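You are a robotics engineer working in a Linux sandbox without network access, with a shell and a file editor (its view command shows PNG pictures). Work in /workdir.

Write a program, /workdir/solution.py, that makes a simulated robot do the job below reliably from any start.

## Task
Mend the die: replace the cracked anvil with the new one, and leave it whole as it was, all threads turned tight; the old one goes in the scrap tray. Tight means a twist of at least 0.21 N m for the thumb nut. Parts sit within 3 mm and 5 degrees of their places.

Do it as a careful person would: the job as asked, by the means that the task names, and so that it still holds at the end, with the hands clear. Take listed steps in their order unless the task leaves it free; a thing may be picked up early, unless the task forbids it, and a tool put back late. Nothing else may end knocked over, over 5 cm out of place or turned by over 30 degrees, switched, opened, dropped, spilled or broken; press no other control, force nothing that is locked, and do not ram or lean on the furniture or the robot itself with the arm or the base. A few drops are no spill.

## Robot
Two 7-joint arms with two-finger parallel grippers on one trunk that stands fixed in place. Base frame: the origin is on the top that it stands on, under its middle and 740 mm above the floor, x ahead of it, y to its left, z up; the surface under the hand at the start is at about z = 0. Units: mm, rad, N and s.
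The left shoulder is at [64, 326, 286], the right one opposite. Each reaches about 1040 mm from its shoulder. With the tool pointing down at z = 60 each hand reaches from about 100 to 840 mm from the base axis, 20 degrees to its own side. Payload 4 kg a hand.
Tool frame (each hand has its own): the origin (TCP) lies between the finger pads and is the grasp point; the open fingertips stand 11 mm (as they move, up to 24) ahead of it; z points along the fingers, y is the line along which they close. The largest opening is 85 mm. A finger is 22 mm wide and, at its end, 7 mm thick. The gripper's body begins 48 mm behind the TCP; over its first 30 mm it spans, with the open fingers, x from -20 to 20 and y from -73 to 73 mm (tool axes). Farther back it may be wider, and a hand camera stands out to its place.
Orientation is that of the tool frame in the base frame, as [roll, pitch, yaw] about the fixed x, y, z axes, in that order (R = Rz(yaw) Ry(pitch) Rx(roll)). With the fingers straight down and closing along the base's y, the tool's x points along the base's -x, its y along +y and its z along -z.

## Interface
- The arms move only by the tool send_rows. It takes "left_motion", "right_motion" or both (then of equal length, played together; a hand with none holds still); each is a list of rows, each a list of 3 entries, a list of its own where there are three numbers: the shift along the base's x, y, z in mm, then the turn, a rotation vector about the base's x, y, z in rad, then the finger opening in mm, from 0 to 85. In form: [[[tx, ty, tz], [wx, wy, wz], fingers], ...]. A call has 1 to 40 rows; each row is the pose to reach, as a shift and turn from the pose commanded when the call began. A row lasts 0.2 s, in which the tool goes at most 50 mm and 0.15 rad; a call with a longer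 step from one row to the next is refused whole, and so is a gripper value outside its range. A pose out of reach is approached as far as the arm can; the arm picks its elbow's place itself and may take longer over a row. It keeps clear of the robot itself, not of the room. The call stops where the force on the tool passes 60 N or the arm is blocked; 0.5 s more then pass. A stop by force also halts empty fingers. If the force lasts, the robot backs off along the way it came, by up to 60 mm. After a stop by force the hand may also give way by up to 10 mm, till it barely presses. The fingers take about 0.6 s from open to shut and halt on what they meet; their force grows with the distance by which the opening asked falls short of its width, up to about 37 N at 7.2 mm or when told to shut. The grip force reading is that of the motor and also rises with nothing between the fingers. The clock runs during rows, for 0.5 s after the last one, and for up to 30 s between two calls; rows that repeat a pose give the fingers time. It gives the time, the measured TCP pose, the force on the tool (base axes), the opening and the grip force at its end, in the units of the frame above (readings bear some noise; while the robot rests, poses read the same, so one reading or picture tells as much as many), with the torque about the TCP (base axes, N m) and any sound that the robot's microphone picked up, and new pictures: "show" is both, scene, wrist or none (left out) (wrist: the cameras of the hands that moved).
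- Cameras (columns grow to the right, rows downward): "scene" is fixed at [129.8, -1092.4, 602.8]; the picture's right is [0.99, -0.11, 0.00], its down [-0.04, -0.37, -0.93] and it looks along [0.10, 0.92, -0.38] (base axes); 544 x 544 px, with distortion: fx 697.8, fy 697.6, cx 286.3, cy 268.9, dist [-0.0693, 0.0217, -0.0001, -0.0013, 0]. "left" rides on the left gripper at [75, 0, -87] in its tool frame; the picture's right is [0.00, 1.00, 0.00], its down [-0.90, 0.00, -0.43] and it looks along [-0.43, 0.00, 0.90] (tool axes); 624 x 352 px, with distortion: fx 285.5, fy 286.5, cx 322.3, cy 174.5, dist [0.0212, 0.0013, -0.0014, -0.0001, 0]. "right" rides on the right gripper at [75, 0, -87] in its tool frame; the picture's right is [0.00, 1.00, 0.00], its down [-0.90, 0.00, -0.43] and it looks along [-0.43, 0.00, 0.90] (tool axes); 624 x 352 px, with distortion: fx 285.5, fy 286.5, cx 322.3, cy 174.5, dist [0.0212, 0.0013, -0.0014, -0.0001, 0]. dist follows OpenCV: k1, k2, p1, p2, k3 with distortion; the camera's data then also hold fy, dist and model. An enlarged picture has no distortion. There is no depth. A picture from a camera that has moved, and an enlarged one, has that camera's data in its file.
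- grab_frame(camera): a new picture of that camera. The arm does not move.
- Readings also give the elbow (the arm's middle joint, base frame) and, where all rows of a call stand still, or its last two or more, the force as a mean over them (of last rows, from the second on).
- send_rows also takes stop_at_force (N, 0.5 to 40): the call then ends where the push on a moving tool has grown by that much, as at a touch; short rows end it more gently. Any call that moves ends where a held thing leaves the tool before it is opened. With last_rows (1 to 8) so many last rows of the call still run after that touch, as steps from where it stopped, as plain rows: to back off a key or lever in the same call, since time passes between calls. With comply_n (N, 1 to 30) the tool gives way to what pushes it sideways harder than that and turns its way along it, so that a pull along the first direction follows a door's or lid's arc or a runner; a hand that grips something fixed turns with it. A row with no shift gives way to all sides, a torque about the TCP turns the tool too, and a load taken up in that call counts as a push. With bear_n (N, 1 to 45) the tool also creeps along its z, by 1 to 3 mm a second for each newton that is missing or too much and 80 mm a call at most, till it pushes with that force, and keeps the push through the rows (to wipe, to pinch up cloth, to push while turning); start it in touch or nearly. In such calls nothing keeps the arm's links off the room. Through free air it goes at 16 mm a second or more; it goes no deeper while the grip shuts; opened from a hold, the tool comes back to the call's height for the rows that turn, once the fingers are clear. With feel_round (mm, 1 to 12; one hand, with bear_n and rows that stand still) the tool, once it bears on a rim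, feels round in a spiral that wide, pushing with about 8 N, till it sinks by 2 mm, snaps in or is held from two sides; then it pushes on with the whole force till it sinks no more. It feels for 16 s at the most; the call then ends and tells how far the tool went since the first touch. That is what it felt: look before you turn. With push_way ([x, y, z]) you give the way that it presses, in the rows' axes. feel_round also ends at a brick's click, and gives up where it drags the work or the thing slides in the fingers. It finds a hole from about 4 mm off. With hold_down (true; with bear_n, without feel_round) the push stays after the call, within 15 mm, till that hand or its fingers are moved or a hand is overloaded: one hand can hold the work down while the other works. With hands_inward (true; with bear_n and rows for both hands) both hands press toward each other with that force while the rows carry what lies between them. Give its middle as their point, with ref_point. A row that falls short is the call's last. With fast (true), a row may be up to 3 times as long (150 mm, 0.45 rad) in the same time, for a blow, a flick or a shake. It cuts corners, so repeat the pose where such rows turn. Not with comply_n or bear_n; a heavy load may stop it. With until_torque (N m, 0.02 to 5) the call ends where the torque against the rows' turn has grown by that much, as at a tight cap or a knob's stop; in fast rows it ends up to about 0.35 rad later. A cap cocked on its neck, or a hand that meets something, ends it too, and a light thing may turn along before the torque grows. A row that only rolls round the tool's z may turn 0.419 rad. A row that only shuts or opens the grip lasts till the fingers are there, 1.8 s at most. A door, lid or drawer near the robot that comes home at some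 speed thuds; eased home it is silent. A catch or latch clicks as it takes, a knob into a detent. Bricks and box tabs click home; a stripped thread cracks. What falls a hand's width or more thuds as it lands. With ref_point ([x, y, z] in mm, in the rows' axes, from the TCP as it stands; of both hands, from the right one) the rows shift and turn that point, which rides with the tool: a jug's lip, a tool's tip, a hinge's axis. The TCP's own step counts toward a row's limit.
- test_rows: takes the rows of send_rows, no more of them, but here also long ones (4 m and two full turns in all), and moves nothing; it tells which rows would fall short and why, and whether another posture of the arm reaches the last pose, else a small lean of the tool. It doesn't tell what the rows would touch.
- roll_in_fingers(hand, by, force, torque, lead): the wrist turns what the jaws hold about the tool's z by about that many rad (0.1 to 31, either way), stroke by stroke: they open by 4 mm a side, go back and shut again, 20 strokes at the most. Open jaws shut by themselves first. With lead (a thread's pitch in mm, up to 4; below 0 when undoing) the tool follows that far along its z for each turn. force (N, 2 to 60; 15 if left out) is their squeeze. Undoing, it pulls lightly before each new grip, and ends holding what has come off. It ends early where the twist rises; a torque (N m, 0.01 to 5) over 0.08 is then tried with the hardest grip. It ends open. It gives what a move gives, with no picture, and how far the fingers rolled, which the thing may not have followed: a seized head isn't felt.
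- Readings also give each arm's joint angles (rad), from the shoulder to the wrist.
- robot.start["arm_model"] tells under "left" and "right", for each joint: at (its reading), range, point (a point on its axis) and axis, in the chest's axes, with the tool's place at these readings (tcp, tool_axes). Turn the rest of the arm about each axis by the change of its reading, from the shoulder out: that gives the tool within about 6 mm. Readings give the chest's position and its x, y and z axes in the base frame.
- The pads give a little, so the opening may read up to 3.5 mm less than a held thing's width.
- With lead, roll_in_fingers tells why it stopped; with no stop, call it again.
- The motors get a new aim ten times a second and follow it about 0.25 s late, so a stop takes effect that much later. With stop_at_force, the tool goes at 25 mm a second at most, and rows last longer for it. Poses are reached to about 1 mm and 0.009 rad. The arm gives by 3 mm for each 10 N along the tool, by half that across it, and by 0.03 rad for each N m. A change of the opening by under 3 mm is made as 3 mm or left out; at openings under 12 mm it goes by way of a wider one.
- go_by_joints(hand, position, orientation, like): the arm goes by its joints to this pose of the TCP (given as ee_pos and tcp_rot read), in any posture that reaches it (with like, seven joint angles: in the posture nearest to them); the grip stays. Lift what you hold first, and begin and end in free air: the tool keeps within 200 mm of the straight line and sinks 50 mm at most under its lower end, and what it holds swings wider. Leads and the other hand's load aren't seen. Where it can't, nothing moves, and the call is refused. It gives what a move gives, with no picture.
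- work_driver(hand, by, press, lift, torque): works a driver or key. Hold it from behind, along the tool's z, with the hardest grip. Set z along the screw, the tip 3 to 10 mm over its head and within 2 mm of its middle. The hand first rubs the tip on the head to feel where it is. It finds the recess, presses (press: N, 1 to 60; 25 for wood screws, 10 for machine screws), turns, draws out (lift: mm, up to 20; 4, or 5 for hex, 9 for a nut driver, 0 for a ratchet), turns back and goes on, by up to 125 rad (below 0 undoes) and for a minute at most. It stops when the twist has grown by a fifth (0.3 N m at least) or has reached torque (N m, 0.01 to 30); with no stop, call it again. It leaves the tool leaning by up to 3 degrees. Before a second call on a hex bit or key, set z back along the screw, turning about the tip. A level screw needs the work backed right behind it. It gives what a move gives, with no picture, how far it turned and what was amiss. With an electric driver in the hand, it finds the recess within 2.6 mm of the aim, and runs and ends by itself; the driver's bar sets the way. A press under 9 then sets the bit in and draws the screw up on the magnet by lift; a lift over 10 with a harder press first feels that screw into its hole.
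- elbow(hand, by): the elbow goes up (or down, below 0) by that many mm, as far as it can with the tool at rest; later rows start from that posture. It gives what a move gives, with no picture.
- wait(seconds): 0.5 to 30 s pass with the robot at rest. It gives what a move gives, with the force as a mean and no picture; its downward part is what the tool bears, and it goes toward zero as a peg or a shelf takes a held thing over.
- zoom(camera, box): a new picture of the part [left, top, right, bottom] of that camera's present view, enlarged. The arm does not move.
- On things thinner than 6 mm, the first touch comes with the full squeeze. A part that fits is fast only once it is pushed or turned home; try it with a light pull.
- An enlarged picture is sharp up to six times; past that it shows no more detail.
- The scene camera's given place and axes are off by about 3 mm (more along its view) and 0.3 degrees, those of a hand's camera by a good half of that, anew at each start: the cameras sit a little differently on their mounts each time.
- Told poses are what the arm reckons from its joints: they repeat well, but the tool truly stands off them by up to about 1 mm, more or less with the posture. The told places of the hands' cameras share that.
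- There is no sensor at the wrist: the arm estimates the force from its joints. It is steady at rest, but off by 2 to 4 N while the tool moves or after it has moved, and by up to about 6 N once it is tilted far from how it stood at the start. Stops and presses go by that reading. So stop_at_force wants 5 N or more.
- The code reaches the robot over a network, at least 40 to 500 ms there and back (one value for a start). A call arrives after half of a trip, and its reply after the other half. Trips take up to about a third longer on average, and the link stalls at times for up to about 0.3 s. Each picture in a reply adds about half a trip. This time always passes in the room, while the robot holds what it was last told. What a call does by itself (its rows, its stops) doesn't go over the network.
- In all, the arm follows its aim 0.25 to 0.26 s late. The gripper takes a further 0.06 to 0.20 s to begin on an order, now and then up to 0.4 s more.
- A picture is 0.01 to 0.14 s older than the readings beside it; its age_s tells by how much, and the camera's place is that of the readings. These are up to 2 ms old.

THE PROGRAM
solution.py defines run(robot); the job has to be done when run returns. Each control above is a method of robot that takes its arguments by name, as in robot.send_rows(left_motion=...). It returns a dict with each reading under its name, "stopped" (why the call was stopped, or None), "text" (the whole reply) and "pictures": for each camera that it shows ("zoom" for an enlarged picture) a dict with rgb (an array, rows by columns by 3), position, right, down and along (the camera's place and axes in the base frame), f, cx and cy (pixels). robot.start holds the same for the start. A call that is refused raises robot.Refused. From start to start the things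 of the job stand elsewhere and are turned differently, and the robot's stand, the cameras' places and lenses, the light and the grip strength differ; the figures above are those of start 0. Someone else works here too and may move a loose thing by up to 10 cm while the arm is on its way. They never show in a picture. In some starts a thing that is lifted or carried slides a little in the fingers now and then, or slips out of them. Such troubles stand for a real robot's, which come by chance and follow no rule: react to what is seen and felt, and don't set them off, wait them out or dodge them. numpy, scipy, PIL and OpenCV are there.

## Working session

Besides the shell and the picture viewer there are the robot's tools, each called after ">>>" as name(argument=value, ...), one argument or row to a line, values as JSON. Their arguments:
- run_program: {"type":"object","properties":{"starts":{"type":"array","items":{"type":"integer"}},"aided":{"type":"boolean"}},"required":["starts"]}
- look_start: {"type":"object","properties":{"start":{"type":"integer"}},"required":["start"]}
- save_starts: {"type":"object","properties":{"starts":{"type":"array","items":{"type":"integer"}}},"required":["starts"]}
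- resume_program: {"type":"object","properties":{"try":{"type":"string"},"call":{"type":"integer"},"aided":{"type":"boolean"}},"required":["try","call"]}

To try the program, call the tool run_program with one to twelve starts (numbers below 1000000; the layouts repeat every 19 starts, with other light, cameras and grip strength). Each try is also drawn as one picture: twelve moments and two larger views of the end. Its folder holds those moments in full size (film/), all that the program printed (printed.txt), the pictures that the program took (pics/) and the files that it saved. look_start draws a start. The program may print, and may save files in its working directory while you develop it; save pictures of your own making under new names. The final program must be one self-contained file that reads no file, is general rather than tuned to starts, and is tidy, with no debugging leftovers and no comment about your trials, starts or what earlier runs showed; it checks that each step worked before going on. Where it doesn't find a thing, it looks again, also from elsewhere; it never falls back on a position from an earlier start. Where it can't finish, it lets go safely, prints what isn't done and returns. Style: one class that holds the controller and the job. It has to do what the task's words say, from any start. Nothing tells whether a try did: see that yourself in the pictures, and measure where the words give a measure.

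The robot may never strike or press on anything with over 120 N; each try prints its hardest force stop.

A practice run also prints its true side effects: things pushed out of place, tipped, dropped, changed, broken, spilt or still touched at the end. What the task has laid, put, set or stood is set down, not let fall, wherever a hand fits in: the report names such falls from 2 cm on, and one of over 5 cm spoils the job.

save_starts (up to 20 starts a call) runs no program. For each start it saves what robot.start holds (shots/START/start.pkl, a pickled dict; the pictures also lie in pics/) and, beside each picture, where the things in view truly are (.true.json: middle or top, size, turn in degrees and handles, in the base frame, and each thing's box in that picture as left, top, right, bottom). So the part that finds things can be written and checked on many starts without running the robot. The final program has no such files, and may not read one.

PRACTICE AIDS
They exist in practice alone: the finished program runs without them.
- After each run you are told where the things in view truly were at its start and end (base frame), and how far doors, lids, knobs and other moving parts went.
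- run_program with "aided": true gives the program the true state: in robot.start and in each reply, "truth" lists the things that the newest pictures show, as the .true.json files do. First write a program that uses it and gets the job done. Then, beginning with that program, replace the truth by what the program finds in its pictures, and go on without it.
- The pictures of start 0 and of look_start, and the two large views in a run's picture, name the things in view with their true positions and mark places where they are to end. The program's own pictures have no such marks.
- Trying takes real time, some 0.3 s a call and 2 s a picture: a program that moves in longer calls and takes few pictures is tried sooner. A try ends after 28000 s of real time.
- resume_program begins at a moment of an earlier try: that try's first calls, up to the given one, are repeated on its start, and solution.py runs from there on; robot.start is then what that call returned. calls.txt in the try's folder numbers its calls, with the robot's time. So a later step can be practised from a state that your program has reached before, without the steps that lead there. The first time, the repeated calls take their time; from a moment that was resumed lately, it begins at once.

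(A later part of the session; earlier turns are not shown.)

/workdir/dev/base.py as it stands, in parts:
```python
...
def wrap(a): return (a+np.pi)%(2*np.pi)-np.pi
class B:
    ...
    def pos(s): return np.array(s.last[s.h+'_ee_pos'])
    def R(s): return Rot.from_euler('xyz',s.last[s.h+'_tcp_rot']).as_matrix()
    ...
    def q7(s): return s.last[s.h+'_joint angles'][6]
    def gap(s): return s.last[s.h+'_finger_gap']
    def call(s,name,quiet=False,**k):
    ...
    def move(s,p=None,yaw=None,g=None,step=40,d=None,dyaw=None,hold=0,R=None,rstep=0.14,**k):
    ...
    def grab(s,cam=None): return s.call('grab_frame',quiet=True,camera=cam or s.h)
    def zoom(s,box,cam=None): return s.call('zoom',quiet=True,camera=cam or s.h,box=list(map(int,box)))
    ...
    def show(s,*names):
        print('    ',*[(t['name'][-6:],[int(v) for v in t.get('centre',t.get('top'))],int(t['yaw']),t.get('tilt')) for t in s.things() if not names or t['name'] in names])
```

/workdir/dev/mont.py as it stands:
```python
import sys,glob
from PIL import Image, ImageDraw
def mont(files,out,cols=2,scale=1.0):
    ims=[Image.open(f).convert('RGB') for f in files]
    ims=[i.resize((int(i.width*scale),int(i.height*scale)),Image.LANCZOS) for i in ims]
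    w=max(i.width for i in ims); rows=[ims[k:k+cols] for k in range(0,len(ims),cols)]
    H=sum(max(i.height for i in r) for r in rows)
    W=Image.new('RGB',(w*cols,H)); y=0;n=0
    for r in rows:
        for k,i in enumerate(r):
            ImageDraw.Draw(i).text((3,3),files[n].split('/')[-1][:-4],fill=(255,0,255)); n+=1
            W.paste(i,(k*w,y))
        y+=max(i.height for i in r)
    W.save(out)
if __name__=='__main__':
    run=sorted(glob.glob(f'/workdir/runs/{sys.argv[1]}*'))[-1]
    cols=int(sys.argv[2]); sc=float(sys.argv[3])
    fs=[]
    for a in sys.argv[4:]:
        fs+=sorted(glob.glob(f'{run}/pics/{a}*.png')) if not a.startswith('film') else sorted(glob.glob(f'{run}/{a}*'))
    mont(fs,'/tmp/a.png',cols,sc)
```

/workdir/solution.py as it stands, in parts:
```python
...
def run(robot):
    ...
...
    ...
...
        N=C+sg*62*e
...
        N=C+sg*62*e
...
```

```bash
cd /workdir
cat > dev/e.py <<'E'
def tip(g): return 24-(57.15-np.sqrt(57.15**2-(g/2-6.2)**2))
def run(robot):
    b=B(robot)
    a=np.radians(67); y=a+np.pi/2
    C=np.array([540,-40.7,0]); e=np.array([np.cos(a),np.sin(a),0]); Z=np.array([0,0,1.])
    Q=dict(quiet=True)
    def pics(tag,boxes=([160,90,480,270],)):
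        r=b.grab(); out=[r['pictures']['right']]
        for bx in boxes: out.append(b.zoom(bx)['pictures']['zoom'])
        pickle.dump(dict(pics=out,pos=b.pos(),R=b.R(),gap=b.gap(),truth=b.truth),open(f'{tag}.pkl','wb'))
    def around(tag,P,z,ys):
        for k,yy in enumerate(ys):
            b.move(P+z*Z,yy,rstep=.14,**Q); pics(f'{tag}{k}')
    b.move(C+200*Z,y,g=85,**Q)
    around('whole',C,170,[y,a,y-np.pi,a-np.pi])
    def put(P,z,yy,g):
        b.move(np.r_[P[:2],b.cp[2]],yy,**Q); b.move(np.r_[P[:2],z+6],**Q); b.move(np.r_[P[:2],z-3],step=2,stop_at_force=6)
        b.move(g=g,**Q); b.move(d=[0,0,40],**Q)
    for sg,P in ((-1,[430,-150]),(1,[430,-220])):
        N=C+sg*62*e
        b.move(N+150*Z,g=44,**Q); b.move(dyaw=-2.6-b.q7(),rstep=.4,**Q); b.move(N+112.5*Z,step=20,**Q)
        for i in range(8):
            b.move(g=0,**Q); b.move(dyaw=5.2,rstep=.41,d=[0,0,5.2/6.283*1.25],**Q)
            if i==7: break
            b.move(g=40,**Q); b.move(dyaw=-5.2,rstep=.41,**Q)
        b.move(d=[0,0,40],step=10,stop_at_force=15); b.move(dyaw=-1.5,rstep=.4,**Q)
        pics(f'heldnut{sg}',([240,180,400,270],))
        put(P,26,None,44); pics(f'tablenut{sg}',([240,130,400,220],)); b.move(d=[0,0,100],**Q); b.show('thumb nut')
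    b.move(g=70,**Q)
    around('nonuts',C,150,[y,a])
    b.move(C+92*Z,a,g=64,step=20); b.move(g=0); pics('grippunch',([240,0,400,90],[240,262,400,352]))
    b.move(d=[0,0,40],step=5,stop_at_force=20); pics('heldpunch',([240,0,400,90],[240,262,400,352])); b.zoom([130,270,290,430],'scene');b.show('punch plate','die spring')
    b.move(d=[0,0,40],**Q)
    put([640,-200],36,a,64); b.move(d=[0,0,20],**Q); pics('tablepunch'); b.show('punch plate'); b.move(d=[0,0,80],**Q)
    around('nopunch',C,140,[a,y]); b.zoom([130,290,290,450],'scene')
    for sg,P in ((-1,[420,-80]),(1,[410,-290])):
        N=C+sg*62*e
        b.move(N+140*Z,y,g=40,**Q); b.move(N+76*Z,step=20); b.move(g=0); pics(f'gripspring{sg}',([240,200,400,290],))
        b.move(d=[0,0,75],step=5,stop_at_force=20); pics(f'heldspring{sg}',([240,200,400,290],))
        put(P,36,None,40); pics(f'tablespring{sg}',([240,150,400,240],)); b.move(d=[0,0,80],**Q); b.show('die spring')
    b.move(g=70,**Q)
    around('nosprings',C,130,[y,a]); b.zoom([130,290,290,450],'scene')
    b.move(C+50*Z,a,g=64,step=20); b.move(g=0); pics('gripstrip',([240,0,400,90],[240,262,400,352])); b.zoom([100,240,320,460],'scene')
    b.move(d=[0,0,80],step=5,stop_at_force=20); pics('heldstrip',([240,0,400,90],[240,262,400,352])); b.show('stripper plate')
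    b.move(d=[0,0,20],**Q)
    put([505,-270],28,np.pi/2,64); b.move(d=[0,0,20],**Q); pics('tablestrip'); b.show('stripper plate'); b.move(d=[0,0,80],**Q)
    around('nostrip',C,130,[y,a]); b.zoom([130,290,290,450],'scene')
    b.move(C+47*Z,a,g=50,step=20); b.move(g=0); pics('gripold',([240,200,400,290],))
    b.move(d=[0,0,90],step=5,stop_at_force=30); pics('heldold',([240,200,400,290],)); b.show('cracked anvil')
    put([558,151],35,a,50); b.move(d=[0,0,60],**Q); pics('tray'); b.show('cracked anvil')
    b.move(g=70,**Q)
    around('empty',C,130,[y,a]); b.zoom([130,290,290,450],'scene')
    b.move(C+70*Z,a,**Q); pics('pocket',([240,150,400,240],)); b.move(C+140*Z,**Q)
    A=np.array([527,-180,0]); aa=np.radians(-8)
    b.move(A+140*Z,aa,**Q); around('new',A,80,[aa])
    b.move(A+31*Z,aa,g=50,step=20); b.move(g=0); b.move(d=[0,0,110],**Q); pics('heldnew',([240,200,400,290],))
    b.move(C+141*Z,a); b.move(C+70*Z,a); pics('overpocket',([240,170,400,260],)); b.show('anvil')
E
cat dev/base.py dev/e.py > solution.py
```

```text
(no output)
```

>>> run_program(
  starts=[1],
  aided=true,
)

```text
start 1: the program ran to its end; ended at 373 s after 244 calls; force stops 0; side effects: none; picture: runs/008_start1/film.png
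truly, at the start (base frame, mm): die shoe middle [540.0, -41.0, 50.0], turned 67.0 degrees; anvil middle [527.0, -180.0, 14.0], turned -8.0 degrees; stripper plate middle [540.0, -41.0, 37.0], turned 67.0 degrees; die spring middle [516.0, -98.0, 56.0], turned 67.0 degrees; die spring middle [564.0, 17.0, 56.0], turned 67.0 degrees; punch plate middle [540.0, -41.0, 71.0], turned 67.0 degrees; thumb nut middle [516.0, -98.0, 94.0], turned 67.0 degrees; thumb nut middle [564.0, 17.0, 94.0], turned 67.0 degrees; cracked anvil middle [540.0, -41.0, 29.0], turned 67.0 degrees; scrap tray inside top [558.0, 151.0, 4.0], turned 91.0 degrees; scrap tray middle [558.0, 151.0, 14.0], turned 91.0 degrees; die leaflet middle [209.0, -13.0, 133.0], turned 106.0 degrees; stripper rest middle [505.0, -270.0, 6.0], turned 90.0 degrees
truly, at the end (base frame, mm): die shoe middle [540.0, -41.0, 50.0], turned 67.0 degrees; anvil middle [527.0, -180.0, 14.0], turned -8.0 degrees; stripper plate middle [494.0, -279.0, 15.0], turned 81.0 degrees; die spring middle [420.0, -80.0, 16.0], turned 67.0 degrees; die spring middle [410.0, -290.0, 16.0], turned 67.0 degrees; punch plate middle [640.0, -200.0, 15.0], turned 67.0 degrees; thumb nut middle [430.0, -152.0, 8.0], turned -173.0 degrees; thumb nut middle [431.0, -221.0, 8.0], turned -167.0 degrees; cracked anvil middle [559.0, 151.0, 18.0], turned 67.0 degrees; scrap tray inside top [558.0, 151.0, 4.0], turned 91.0 degrees; scrap tray middle [558.0, 151.0, 14.0], turned 91.0 degrees; stripper rest middle [505.0, -270.0, 6.0], turned 90.0 degrees; die leaflet middle [209.0, -13.0, 133.0], turned 106.0 degrees
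564, 16, 56], 67, 0)
send 283.7 [565.3, 16.3, 75.7] [3.14, 0.0, 2.733] F [2.0, -1.0, 0.3] T 0.2 g 39.6 0.0 q [-0.319, 0.293, 1.955]
send 284.9 [565.2, 16.2, 75.7] [3.14, 0.0, 2.733] F [2.0, -1.2, 0.3] T 0.21 g 22.0 45.2 q [-0.319, 0.293, 1.955]
send 289.0 [565.2, 16.0, 150.7] [3.138, 0.0, 2.735] F [1.6, -1.3, -0.9] T -0.14 g 22.0 45.0 q [-0.344, 0.276, 1.974]
send 294.9 [411.2, -289.9, 35.6] [3.14, 0.0, 2.733] F [1.8, 0.3, 0.5] T -0.05 g 22.0 45.1 q [-0.244, 0.346, 2.283] stopped in row 5 (right hand): the force on the tool changed by as much as was asked; the commanded pose now l
     ('spring', [420, -80, 16], 67, 0) ('spring', [410, -290, 16], 67, 0)
send 306.6 [539.5, -41.1, 50.0] [-3.14, 0.002, 1.169] F [1.1, -1.7, -0.9] T -0.05 g 64.8 0.0 q [0.035, -0.035, 0.656]
send 308.3 [539.5, -40.7, 50.3] [-3.142, 0.002, 1.169] F [1.4, -1.1, -1.4] T -0.08 g 50.0 44.4 q [0.035, -0.033, 0.654]
send 312.8 [539.6, -41.6, 130.4] [-3.142, 0.002, 1.169] F [2.2, -0.7, -3.1] T -0.24 g 50.0 44.2 q [0.031, -0.023, 0.648]
     (' plate', [540, -41, 117], 67, 0)
send 318.6 [504.8, -270.0, 30.7] [3.138, -0.005, 1.576] F [-0.5, 0.9, -1.2] T 0.1 g 50.0 45.0 q [-0.049, 0.051, 1.401] stopped in row 5 (right hand): the force on the tool changed by as much as was asked; the commanded pose now l
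     (' plate', [505, -270, 17], 90, 3)
send 332.4 [539.6, -41.7, 47.1] [-3.136, 0.001, 1.169] F [2.0, 0.1, 2.0] T 0.22 g 50.4 0.1 q [0.035, -0.037, 0.66]
send 334.1 [539.6, -41.6, 47.4] [-3.138, 0.001, 1.169] F [2.4, 0.4, 1.7] T 0.21 g 34.0 44.7 q [0.035, -0.037, 0.66]
send 339.3 [539.5, -40.8, 136.5] [-3.136, 0.001, 1.171] F [1.7, 1.2, -2.5] T -0.12 g 34.0 44.3 q [0.028, -0.024, 0.648]
     (' anvil', [540, -40, 118], 67, 0)
send 346.8 [558.2, 151.1, 35.3] [-3.136, 0.003, 1.171] F [1.3, 0.8, 0.8] T 0.07 g 34.0 44.6 q [-0.853, 0.831, 0.133] stopped in row 5 (right hand): the force on the tool changed by as much as was asked; the commanded pose now l
     (' anvil', [559, 151, 18], 67, 0)
send 366.1 [527.1, -182.3, 42.2] [3.115, 0.002, -0.148] F [-3.9, -4.4, 22.1] T 0.14 g 52.4 7.0 q [-0.555, 0.599, -0.958]
send 367.8 [530.1, -179.1, 48.0] [3.124, -0.009, -0.145] F [-1.3, -3.3, 29.3] T 0.0 g 21.6 44.5 q [-0.56, 0.597, -0.955]
send 371.8 [539.6, -40.6, 140.8] [3.14, 0.004, 1.173] F [2.3, -0.6, -0.4] T 0.02 g 0.0 36.1 q [-0.922, 0.737, 0.129]
send 373.0 [539.2, -40.6, 70.0] [3.14, 0.002, 1.169] F [1.0, 2.1, 0.1] T 0.1 g 0.0 36.2 q [-0.874, 0.812, 0.066]
     ('anvil', [527, -180, 14], -8, 0)
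```

```bash
cd /workdir; ls runs; cat runs/008*/printed.txt | cut -c1-200 | head -32
```

```text
002_start1
003_start1
004_start1
005_start1
006_start1
007_start1
008_start1
send 108.1 [515.6, -97.9, 160.6] [3.14, 0.002, 2.704] F [1.3, -0.3, -1.9] T -0.04 g 29.6 44.7 q [-1.203, 0.888, 1.557]
send 114.7 [429.9, -150.3, 26.3] [-3.14, 0.0, 1.202] F [0.3, 0.3, 1.4] T 0.08 g 29.6 44.7 q [-0.058, 0.073, 0.684] stopped in row 5 (right hand): the force on the tool changed by as much as was asked;
     ('mb nut', [430, -152, 8], -173, 0) ('mb nut', [564, 16, 94], 67, 0)
send 220.3 [563.5, 16.8, 160.3] [3.14, 0.0, -3.04] F [-0.1, -0.9, -1.1] T -0.2 g 30.0 45.0 q [-1.175, 0.965, 2.136]
send 229.1 [430.4, -219.9, 26.7] [-3.14, -0.002, 1.749] F [-0.8, -1.0, -0.6] T -0.14 g 30.0 45.2 q [-0.049, 0.065, 1.403] stopped in row 5 (right hand): the force on the tool changed by as much as was
     ('mb nut', [430, -152, 8], -173, 0) ('mb nut', [431, -221, 8], -167, 0)
send 242.4 [539.4, -40.7, 92.3] [-3.138, 0.0, 1.164] F [1.8, 0.1, 1.8] T -0.12 g 64.0 0.1 q [0.066, -0.059, 0.668]
send 244.9 [539.3, -40.7, 92.1] [3.142, 0.0, 1.164] F [0.4, 0.7, 3.4] T -0.12 g 50.0 44.7 q [0.066, -0.058, 0.667]
send 247.6 [539.5, -40.7, 131.8] [-3.14, 0.0, 1.164] F [0.9, -0.5, -4.8] T -0.08 g 50.0 44.7 q [0.065, -0.051, 0.661]
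     ('spring', [516, -98, 56], 67, 0) ('spring', [564, 16, 56], 67, 0) (' plate', [540, -40, 110], 67, 0)
send 255.5 [639.7, -200.3, 36.4] [3.138, 0.002, 1.164] F [2.5, -0.2, 0.0] T -0.06 g 50.0 45.4 q [0.08, -0.077, 0.997] stopped in row 5 (right hand): the force on the tool changed by as much as was ask
     (' plate', [640, -200, 15], 67, 0)
send 267.5 [515.5, -96.7, 75.8] [-3.138, -0.001, 2.742] F [0.3, -0.1, -0.6] T -0.04 g 40.4 0.0 q [-0.307, 0.283, 2.04]
send 268.5 [515.5, -96.5, 75.8] [-3.138, -0.001, 2.744] F [0.3, 0.0, -0.4] T -0.04 g 22.0 44.7 q [-0.307, 0.283, 2.04]
send 272.4 [515.4, -97.4, 151.4] [-3.138, -0.001, 2.744] F [1.3, 0.9, -1.7] T 0.12 g 22.0 45.5 q [-0.351, 0.248, 2.072]
send 277.0 [419.2, -79.4, 35.7] [-3.136, -0.001, 2.744] F [0.5, -0.6, 1.7] T 0.14 g 22.0 44.9 q [-0.281, 0.33, 1.836] stopped in row 5 (right hand): the force on the tool changed by as much as was ask
     ('spring', [420, -80, 16], 67, 0) ('spring', [564, 16, 56], 67, 0)
send 283.7 [565.3, 16.3, 75.7] [3.14, 0.0, 2.733] F [2.0, -1.0, 0.3] T 0.2 g 39.6 0.0 q [-0.319, 0.293, 1.955]
send 284.9 [565.2, 16.2, 75.7] [3.14, 0.0, 2.733] F [2.0, -1.2, 0.3] T 0.21 g 22.0 45.2 q [-0.319, 0.293, 1.955]
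send 289.0 [565.2, 16.0, 150.7] [3.138, 0.0, 2.735] F [1.6, -1.3, -0.9] T -0.14 g 22.0 45.0 q [-0.344, 0.276, 1.974]
send 294.9 [411.2, -289.9, 35.6] [3.14, 0.0, 2.733] F [1.8, 0.3, 0.5] T -0.05 g 22.0 45.1 q [-0.244, 0.346, 2.283] stopped in row 5 (right hand): the force on the tool changed by as much as was asked;
     ('spring', [420, -80, 16], 67, 0) ('spring', [410, -290, 16], 67, 0)
send 306.6 [539.5, -41.1, 50.0] [-3.14, 0.002, 1.169] F [1.1, -1.7, -0.9] T -0.05 g 64.8 0.0 q [0.035, -0.035, 0.656]
send 308.3 [539.5, -40.7, 50.3] [-3.142, 0.002, 1.169] F [1.4, -1.1, -1.4] T -0.08 g 50.0 44.4 q [0.035, -0.033, 0.654]
send 312.8 [539.6, -41.6, 130.4] [-3.142, 0.002, 1.169] F [2.2, -0.7, -3.1] T -0.24 g 50.0 44.2 q [0.031, -0.023, 0.648]
     (' plate', [540, -41, 117], 67, 0)
send 318.6 [504.8, -270.0, 30.7] [3.138, -0.005, 1.576] F [-0.5, 0.9, -1.2] T 0.1 g 50.0 45.0 q [-0.049, 0.051, 1.401] stopped in row 5 (right hand): the force on the tool changed by as much as was as
     (' plate', [505, -270, 17], 90, 3)
send 332.4 [539.6, -41.7, 47.1] [-3.136, 0.001, 1.169] F [2.0, 0.1, 2.0] T 0.22 g 50.4 0.1 q [0.035, -0.037, 0.66]
send 334.1 [539.6, -41.6, 47.4] [-3.138, 0.001, 1.169] F [2.4, 0.4, 1.7] T 0.21 g 34.0 44.7 q [0.035, -0.037, 0.66]
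send 339.3 [539.5, -40.8, 136.5] [-3.136, 0.001, 1.171] F [1.7, 1.2, -2.5] T -0.12 g 34.0 44.3 q [0.028, -0.024, 0.648]
     (' anvil', [540, -40, 118], 67, 0)
```

```bash
cd /workdir; cat > dev/pk.py <<'E'
import sys,glob,pickle
from PIL import Image, ImageDraw
run=sorted(glob.glob(f'/workdir/runs/{sys.argv[1]}*'))[-1]; cols=int(sys.argv[2])
ims=[]
for a in sys.argv[3:]:
    n,k=a.split(':'); d=pickle.load(open(f'{run}/{n}.pkl','rb'))
    for j in k:
        i=Image.fromarray(d['pics'][int(j)]['rgb']); ImageDraw.Draw(i).text((3,3),n+':'+j,fill=(255,0,255)); ims.append(i)
W=Image.new('RGB',(624*cols,352*((len(ims)+cols-1)//cols)))
for k,i in enumerate(ims): W.paste(i,(k%cols*624,k//cols*352))
W.save('/tmp/a.png')
E
ls runs/008*/ | tr '\n' ' '; python3 dev/pk.py 008 3 nonuts0:1 nonuts1:0 heldpunch:012 tablepunch:0 nopunch0:1 nopunch1:1 heldspring1:1 tablespring1:1 nosprings0:1 heldstrip:0
```

```text
calls.txt empty0.pkl empty1.pkl film film.png gripold.pkl grippunch.pkl gripspring-1.pkl gripspring1.pkl gripstrip.pkl heldnew.pkl heldnut-1.pkl heldnut1.pkl heldold.pkl heldpunch.pkl heldspring-1.pkl heldspring1.pkl heldstrip.pkl new0.pkl nonuts0.pkl nonuts1.pkl nopunch0.pkl nopunch1.pkl nosprings0.pkl nosprings1.pkl nostrip0.pkl nostrip1.pkl overpocket.pkl pics pocket.pkl printed.txt solution.py tablenut-1.pkl tablenut1.pkl tablepunch.pkl tablespring-1.pkl tablespring1.pkl tablestrip.pkl tray.pkl whole0.pkl whole1.pkl whole2.pkl whole3.pkl 
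```

View /tmp/a.png

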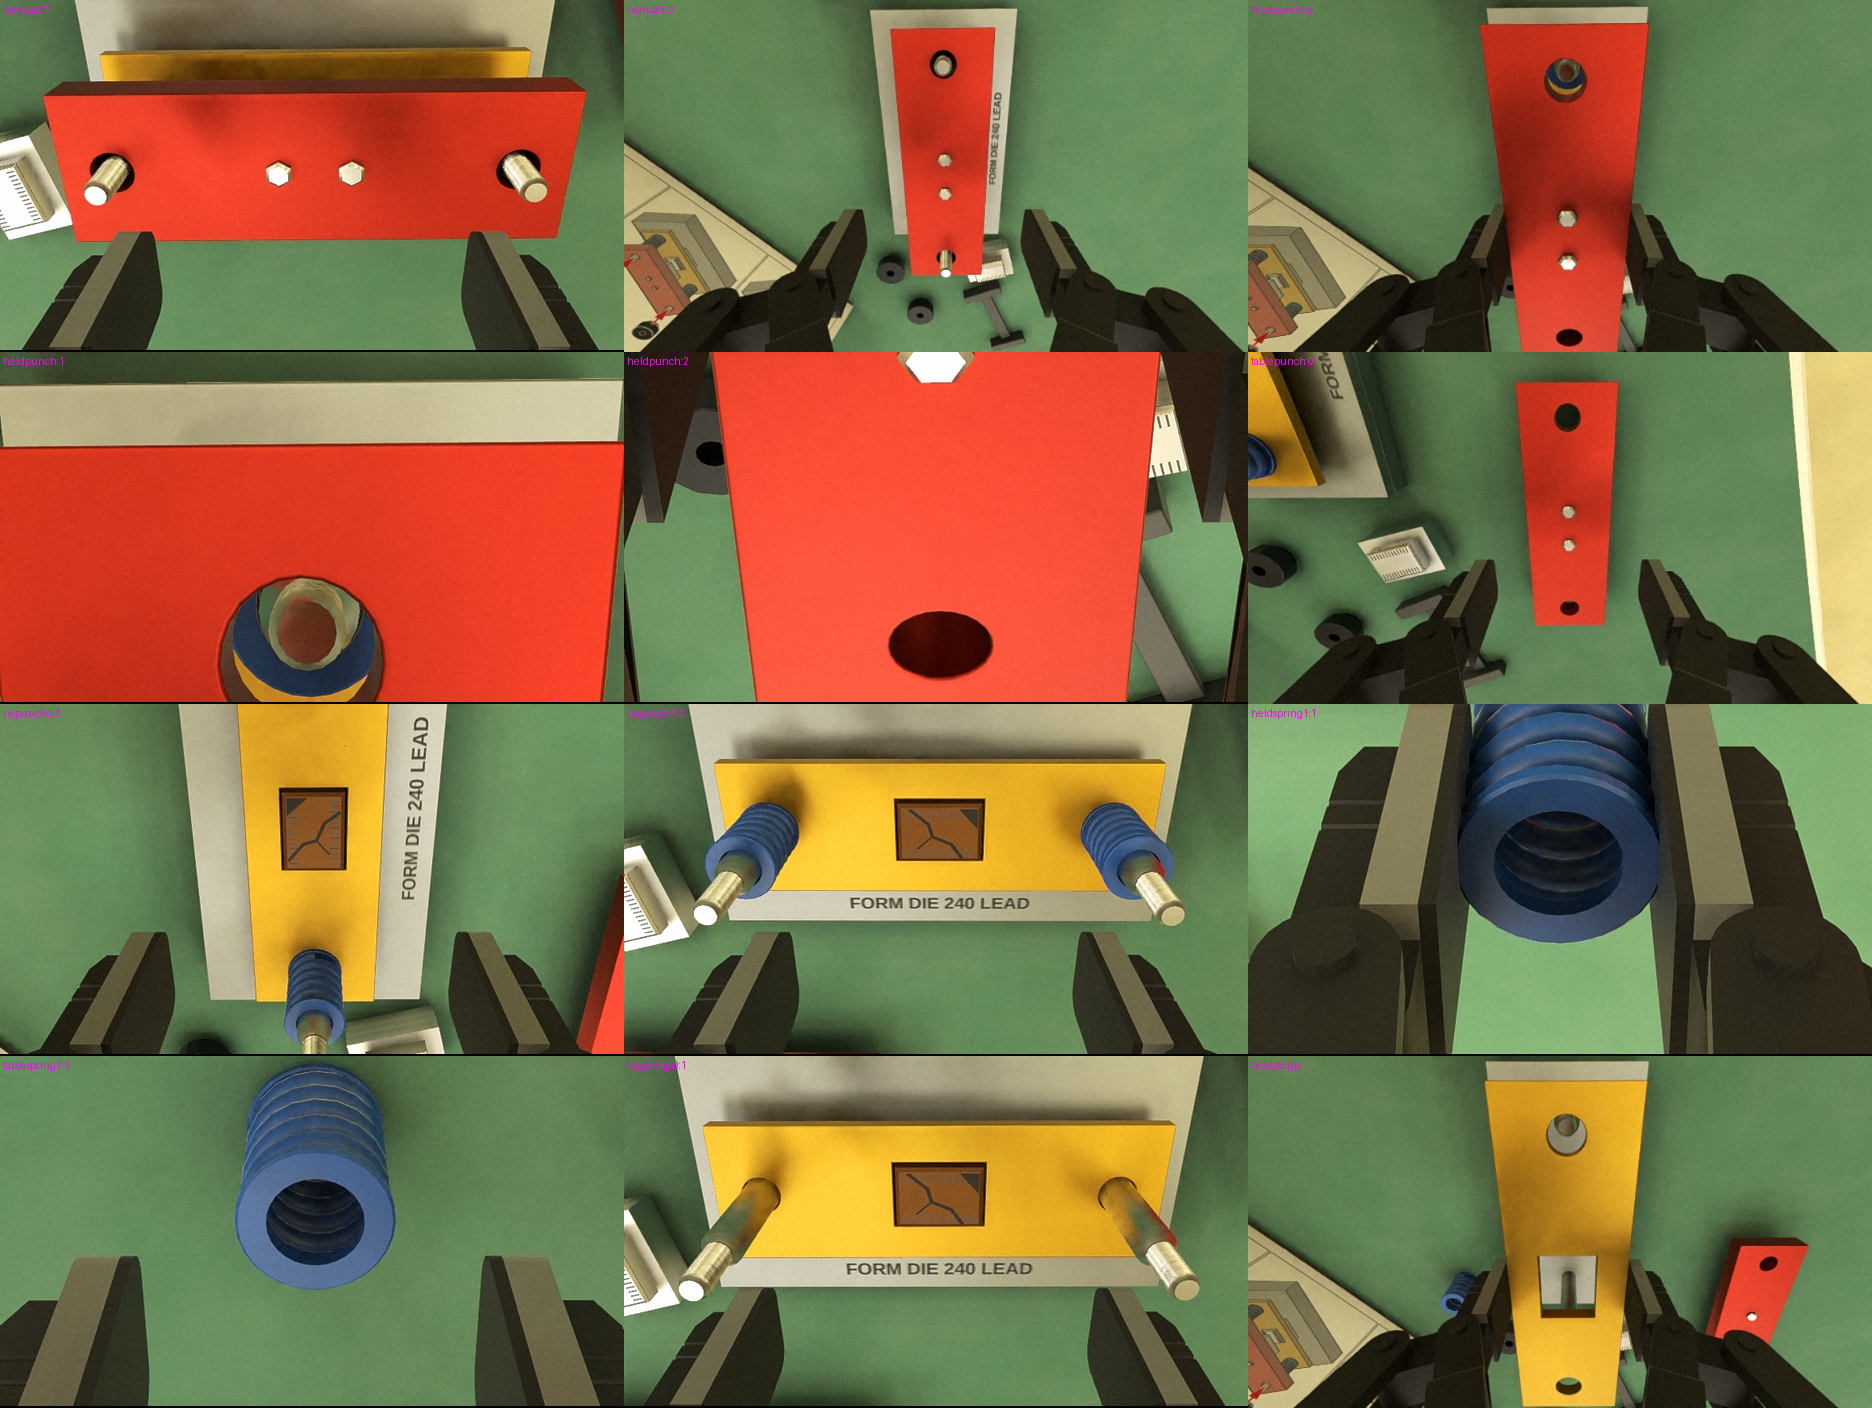

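```bash
cd /workdir; python3 dev/pk.py 008 3 nostrip0:1 heldold:1 tray:0 empty0:1 pocket:1 new0:1 tablenut1:1 heldnut1:1 tablestrip:0; python3 - <<'E'
import sys,glob; sys.path.insert(0,'/workdir/dev')
from mont import mont
from PIL import Image
f=[p for p in sorted(glob.glob('/workdir/runs/008_start1/pics/*zoom.png')) if Image.open(p).size[0]==544]
print(f); mont(f[3:],'/tmp/b.png',3,1)
E
```

```text
['/workdir/runs/008_start1/pics/150_zoom.png', '/workdir/runs/008_start1/pics/169_zoom.png', '/workdir/runs/008_start1/pics/211_zoom.png', '/workdir/runs/008_start1/pics/217_zoom.png', '/workdir/runs/008_start1/pics/240_zoom.png', '/workdir/runs/008_start1/pics/264_zoom.png']
```

View /tmp/a.png

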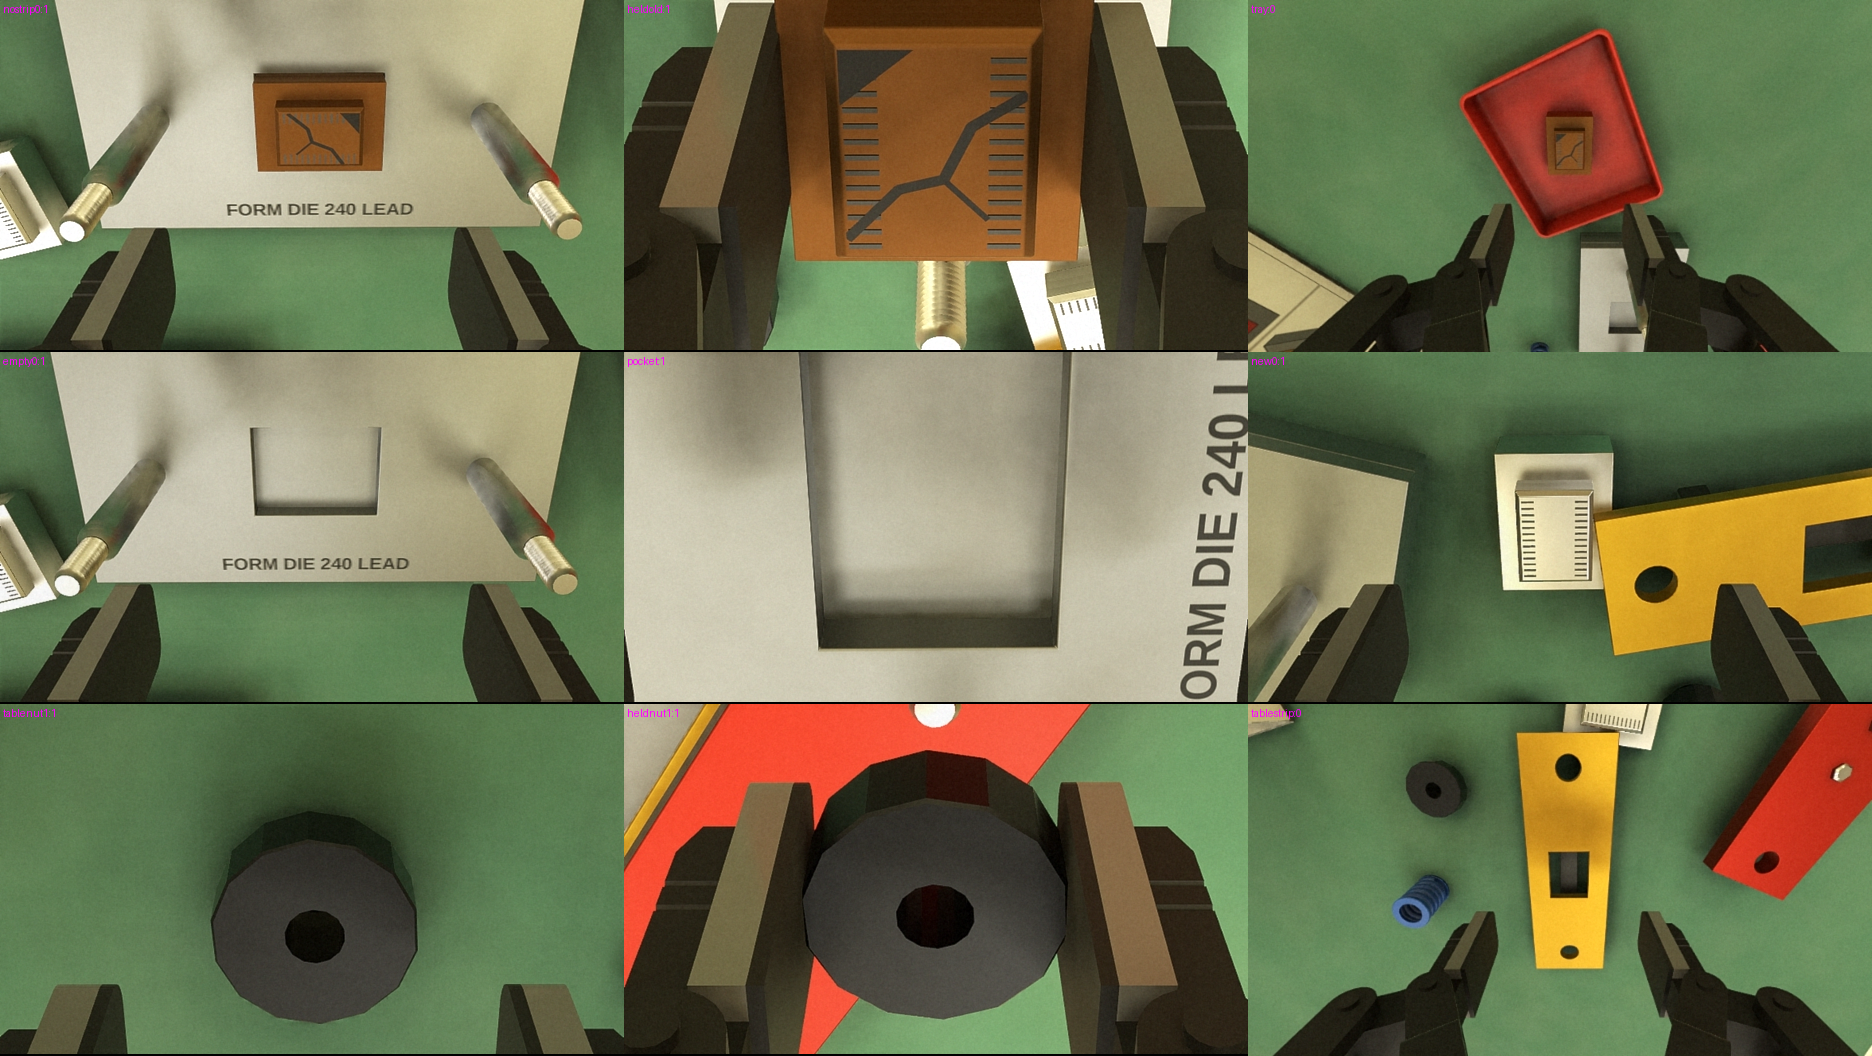

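View /tmp/b.png

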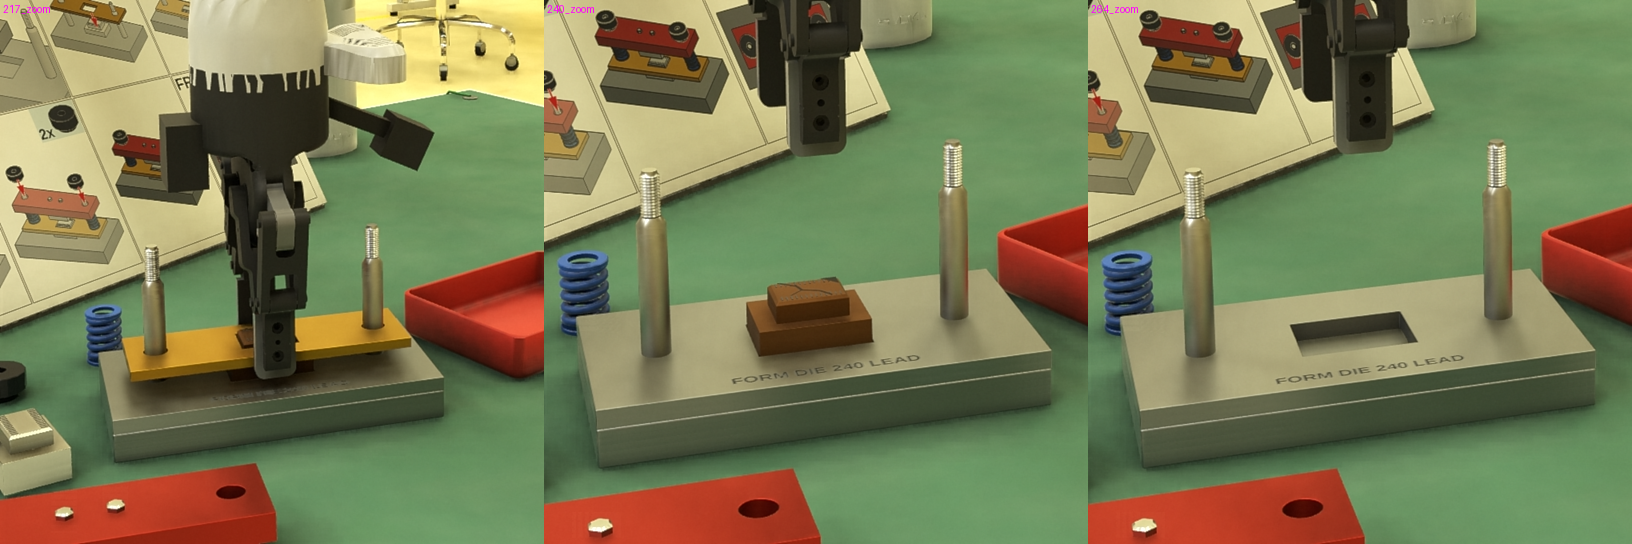

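```bash
cd /workdir
cat > dev/meas.py <<'E'
import numpy as np, cv2, pickle
from scipy.spatial.transform import Rotation as Rot
from scipy.optimize import least_squares
RUN='/workdir/runs/008_start1/'
def load(n,k): 
    d=pickle.load(open(RUN+n+'.pkl','rb')); p=d['pics'][k]; p['tool']=(d['R'],d['pos']); return p
def cam(p,dl):
    R=np.c_[p['right'],p['down'],p['along']]
    return R@Rot.from_rotvec(dl[3:]/1000).as_matrix(), p['position']+R@dl[:3]
def proj(p,dl,P):
    R,t=cam(p,dl); q=(P-t)@R
    return np.c_[p['f']*q[:,0]/q[:,2]+p['cx'],p.get('fy',p['f'])*q[:,1]/q[:,2]+p['cy']]
def back(p,dl,uv,z):
    R,t=cam(p,dl); uv=np.atleast_2d(uv); d=np.c_[(uv[:,0]-p['cx'])/p['f'],(uv[:,1]-p['cy'])/p['f'],np.ones(len(uv))]@R.T
    return t+d*((z-t[2])/d[:,2])[:,None]
def rect(a,b,z,n=24):
    s=(np.arange(n)+.5)/n*2-1; s=s*.96; o=np.ones(n)
    P=np.r_[np.c_[a*s,b*o,z*o],np.c_[a*s,-b*o,z*o],np.c_[a*o,b*s,z*o],np.c_[-a*o,b*s,z*o]]
    T=np.r_[np.tile([1,0,0],(2*n,1)),np.tile([0,1,0],(2*n,1))]; return P,T*1.
def circ(x,r,z,n=32,y=0):
    a=np.arange(n)*2*np.pi/n
    return np.c_[x+r*np.cos(a),y+r*np.sin(a),z+0*a],np.c_[-np.sin(a),np.cos(a),0*a]
def search(p,uv,nr,r,thr=5):
    s=np.arange(-r-2,r+2.01,.5); t=np.c_[-nr[:,1],nr[:,0]]; im=p['rgb'].astype(np.float32); pr=0
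    for k in (-1.5,0,1.5):
        m=(uv+k*t)[:,None]+s[None,:,None]*nr[:,None]; pr=pr+cv2.remap(im,m.astype(np.float32),None,cv2.INTER_LINEAR,borderMode=cv2.BORDER_REPLICATE)/3
    g=np.linalg.norm(pr[:,4:]-pr[:,:-4],axis=2)/2; s=s[2:-2]
    w=g*np.exp(-.5*(s/r)**2); w[:,:1]=0; w[:,-1:]=0; w[:,1:-1]*=(g[:,1:-1]>=g[:,2:])&(g[:,1:-1]>=g[:,:-2]); k=w.argmax(1).clip(1,len(s)-2); i=np.arange(len(uv))
    a,b,c=g[i,k-1],g[i,k],g[i,k+1]; d=s[k]+.25*(a-c)/np.minimum(a-2*b+c,-1e-6)
    ok=(w.max(1)>thr)&(uv[:,0]>5)&(uv[:,0]<618)&(uv[:,1]>5)&(uv[:,1]<346)
    return d,ok
def solve(items,par,free,ranges=(10,6,3,2),prior={}):
    # items: (pic, fn(par)->(P,T) world)
    par=dict(par)
    def dl(q): return np.array([q[k] for k in ('dx','dy','dz','rx','ry','rz')])
    for r in ranges:
        obs=[]
        for p,fn in items:
            P,T=fn(par); uv=proj(p,dl(par),P); t=proj(p,dl(par),P+.1*T)-uv; t/=np.linalg.norm(t,axis=1)[:,None]; nr=np.c_[t[:,1],-t[:,0]]
            d,ok=search(p,uv,nr,r); obs.append((uv+d[:,None]*nr,nr,ok))
        def res(x,split=False):
            q=dict(par); q.update(zip(free,x))
            o=[((proj(p,dl(q),fn(q)[0])-m)*nr).sum(1)[ok] for (p,fn),(m,nr,ok) in zip(items,obs)]
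            return o if split else np.concatenate(o+[[ (q[k]-v[0])/v[1] for k,v in prior.items()]])
        x=least_squares(res,[par[k] for k in free],loss='cauchy',f_scale=r/6).x; par.update(zip(free,x))
    return par,[(len(o),round(float(np.median(np.abs(o))),2)) for o in res(x,True)]
def place(parts,x,y,z,yaw):
    R=Rot.from_euler('z',yaw,degrees=True).as_matrix()
    return np.concatenate([a for a,b in parts])@R.T+[x,y,z],np.concatenate([b for a,b in parts])@R.T
def draw(items,par,out='/tmp/a.png',cols=2):
    dl=np.array([par[k] for k in ('dx','dy','dz','rx','ry','rz')]); ims=[]
    for p,fn in items:
        im=p['rgb'].copy()
        for u,v in proj(p,dl,fn(par)[0]):
            if 0<=u<623 and 0<=v<351: im[int(round(v)),int(round(u))]=(255,0,255)
        ims.append(im)
    while len(ims)%cols: ims.append(ims[0]*0)
    cv2.imwrite(out,np.vstack([np.hstack(ims[k:k+cols]) for k in range(0,len(ims),cols)])[...,::-1])
E
cat > dev/m1.py <<'E'
from meas import *
par=dict(dx=0,dy=0,dz=0,rx=0,ry=0,rz=0,x=540,y=-40.8,z=0,yaw=67,nr=14.6,sx=62,br=4.3)
def whole(q): return place([rect(78,25,86),circ(q['sx'],q['nr'],102),circ(-q['sx'],q['nr'],102)],q['x'],q['y'],q['z'],q['yaw'])
items=[(load(f'whole{k}',1),whole) for k in range(4)]
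for p,_ in items[:1]: print({k:v for k,v in p.items() if k!='rgb'})
pr={k:(0,2) for k in('dx','dy','dz')}; pr.update({k:(0,3) for k in('rx','ry','rz')}); pr['z']=(0,.5)
par,r=solve(items,par,['dx','dy','dz','rx','ry','rz','x','y','z','yaw','nr','sx'],prior=pr)
print({k:round(float(v),2) for k,v in par.items()},r)
for it in items:
    q,r=solve([it],par,['x','y','z','yaw'],ranges=(3,2)); print([round(float(q[k]),2) for k in('x','y','z','yaw')],r)
pickle.dump(par,open('/tmp/par.pkl','wb'))
def W(q,parts): return place(parts,q['x'],q['y'],q['z'],q['yaw'])
def sub(names,fn,p0,free,ranges=(8,4,2)):
    q=dict(par); q.update(p0); it=[(load(*n),fn) for n in names]
    q,r=solve(it,q,free,ranges=ranges); print(names[0],{k:round(float(q[k]),2) for k in free},r); return q,it
sub([('nonuts0',1),('nonuts1',1)],lambda q:W(q,[rect(78,25,86),circ(q['sx'],q['h'],86),circ(-q['sx'],q['h'],86)]),dict(h=6.5),['x','y','z','yaw','sx','h'])
sub([('nosprings0',1),('nosprings1',1)],lambda q:W(q,[rect(78,25,40),rect(q['a'],q['b'],40)]),dict(a=15.5,b=11.5),['x','y','z','yaw','a','b'])
sub([('empty0',1),('empty1',1),('pocket',1)],lambda q:W(q,[rect(90,48,24),rect(q['a'],q['b'],24)]),dict(a=23.5,b=17.5),['x','y','z','yaw','a','b'])
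sub([('pocket',1)],lambda q:W(q,[rect(q['a'],q['b'],24)]),dict(a=23.5,b=17.5),['x','y','yaw','b'])
sub([('nostrip0',1),('nostrip1',1)],lambda q:W(q,[rect(23,17,34),rect(q['a'],q['b'],43)]),dict(a=14,b=10),['x','y','z','yaw','a','b'])
sub([('empty0',1),('nostrip0',1),('nonuts0',1),('nosprings0',1),('nopunch1',1)],lambda q:W(q,[circ(q['sx'],q['h'],101),circ(-q['sx'],q['h'],101)]),dict(h=3.2),['x','y','z','yaw','h'],ranges=(3,2,2))
sub([('tablespring1',1)],lambda q:W(q,[circ(0,11,32),circ(0,q['h'],32)]),dict(h=7,x=410,y=-290),['x','y','z','h'],ranges=(14,8,4,2))
sub([('tablenut1',1)],lambda q:W(q,[circ(0,q['nr'],16),circ(0,q['h'],16)]),dict(h=4.3,x=431,y=-221),['x','y','nr','h'],ranges=(14,8,4,2))
sub([('tablestrip',1),('tablestrip',0)],lambda q:W(q,[rect(78,25,20),circ(q['sx'],q['h'],20),circ(-q['sx'],q['h'],20)]),dict(h=6.5,x=505,y=-270,yaw=90),['x','y','z','yaw','h'])
sub([('tablepunch',1),('tablepunch',0)],lambda q:W(q,[rect(78,25,30),circ(q['sx'],q['h'],30),circ(-q['sx'],q['h'],30)]),dict(h=6.5,x=640,y=-200),['x','y','z','yaw','h','sx'])
E
cd dev; time python3 m1.py
```

```text
{'position': array([471.6, -11.8, 257.3]), 'right': array([3.894e-01, 9.211e-01, 4.000e-04]), 'down': array([ 0.8306, -0.3512,  0.4321]), 'along': array([ 0.3981, -0.1679, -0.9018]), 'f': 558.4, 'cx': 316.3, 'cy': 164.1, 'age_s': 0.021, 'tool': (array([[-9.21215400e-01,  3.89044689e-01,  2.53308622e-03],
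       [ 3.89041368e-01,  9.21218692e-01, -1.71309144e-03],
       [-2.99999550e-03, -5.92650888e-04, -9.99995324e-01]]), array([540.3, -40.5, 170.2]))}
{'dx': 1.13, 'dy': -0.75, 'dz': -1.98, 'rx': -4.37, 'ry': -0.1, 'rz': -0.13, 'x': 539.91, 'y': -39.78, 'z': 0.0, 'yaw': 67.2, 'nr': 14.71, 'sx': 62.11, 'br': 4.3} [(135, 0.45), (83, 0.24), (136, 0.57), (83, 0.19)]
[539.9, -39.69, 0.13, 67.25] [(136, 0.36)]
[539.85, -39.79, 0.09, 67.22] [(83, 0.26)]
[540.17, -39.92, -0.16, 67.26] [(136, 0.3)]
[539.94, -39.72, -0.01, 67.17] [(83, 0.19)]
('nonuts0', 1) {'x': 539.96, 'y': -40.0, 'z': 0.24, 'yaw': 67.27, 'sx': 62.21, 'h': 6.76} [(155, 0.28), (71, 0.36)]
('nosprings0', 1) {'x': 540.02, 'y': -40.04, 'z': 0.14, 'yaw': 67.29, 'a': 16.18, 'b': 12.18} [(185, 0.11), (153, 0.16)]
('empty0', 1) {'x': 539.75, 'y': -39.92, 'z': -0.05, 'yaw': 67.12, 'a': 23.71, 'b': 17.51} [(147, 0.14), (152, 0.43), (72, 0.28)]
('pocket', 1) {'x': 539.88, 'y': -40.15, 'yaw': 67.2, 'b': 17.68} [(72, 0.07)]
('nostrip0', 1) {'x': 539.91, 'y': -39.86, 'z': -0.5, 'yaw': 67.25, 'a': 13.75, 'b': 9.83} [(192, 0.37), (192, 0.27)]
('empty0', 1) {'x': 539.8, 'y': -39.78, 'z': 0.05, 'yaw': 67.22, 'h': 3.01} [(64, 0.14), (64, 1.04), (64, 0.07), (64, 0.54), (64, 0.75)]
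('tablespring1', 1) {'x': 412.5, 'y': -290.11, 'z': -4.76, 'h': 6.98} [(64, 0.1)]
('tablenut1', 1) {'x': 430.8, 'y': -220.32, 'nr': 14.63, 'h': 4.29} [(63, 0.21)]
('tablestrip', 1) {'x': 505.4, 'y': -268.51, 'z': -2.63, 'yaw': 90.16, 'h': 6.71} [(94, 0.37), (160, 0.3)]
('tablepunch', 1) {'x': 640.38, 'y': -198.78, 'z': 0.67, 'yaw': 67.12, 'h': 6.65, 'sx': 62.09} [(72, 0.45), (160, 0.18)]
real	0m1.988s
user	0m1.805s
sys	0m0.141s
```

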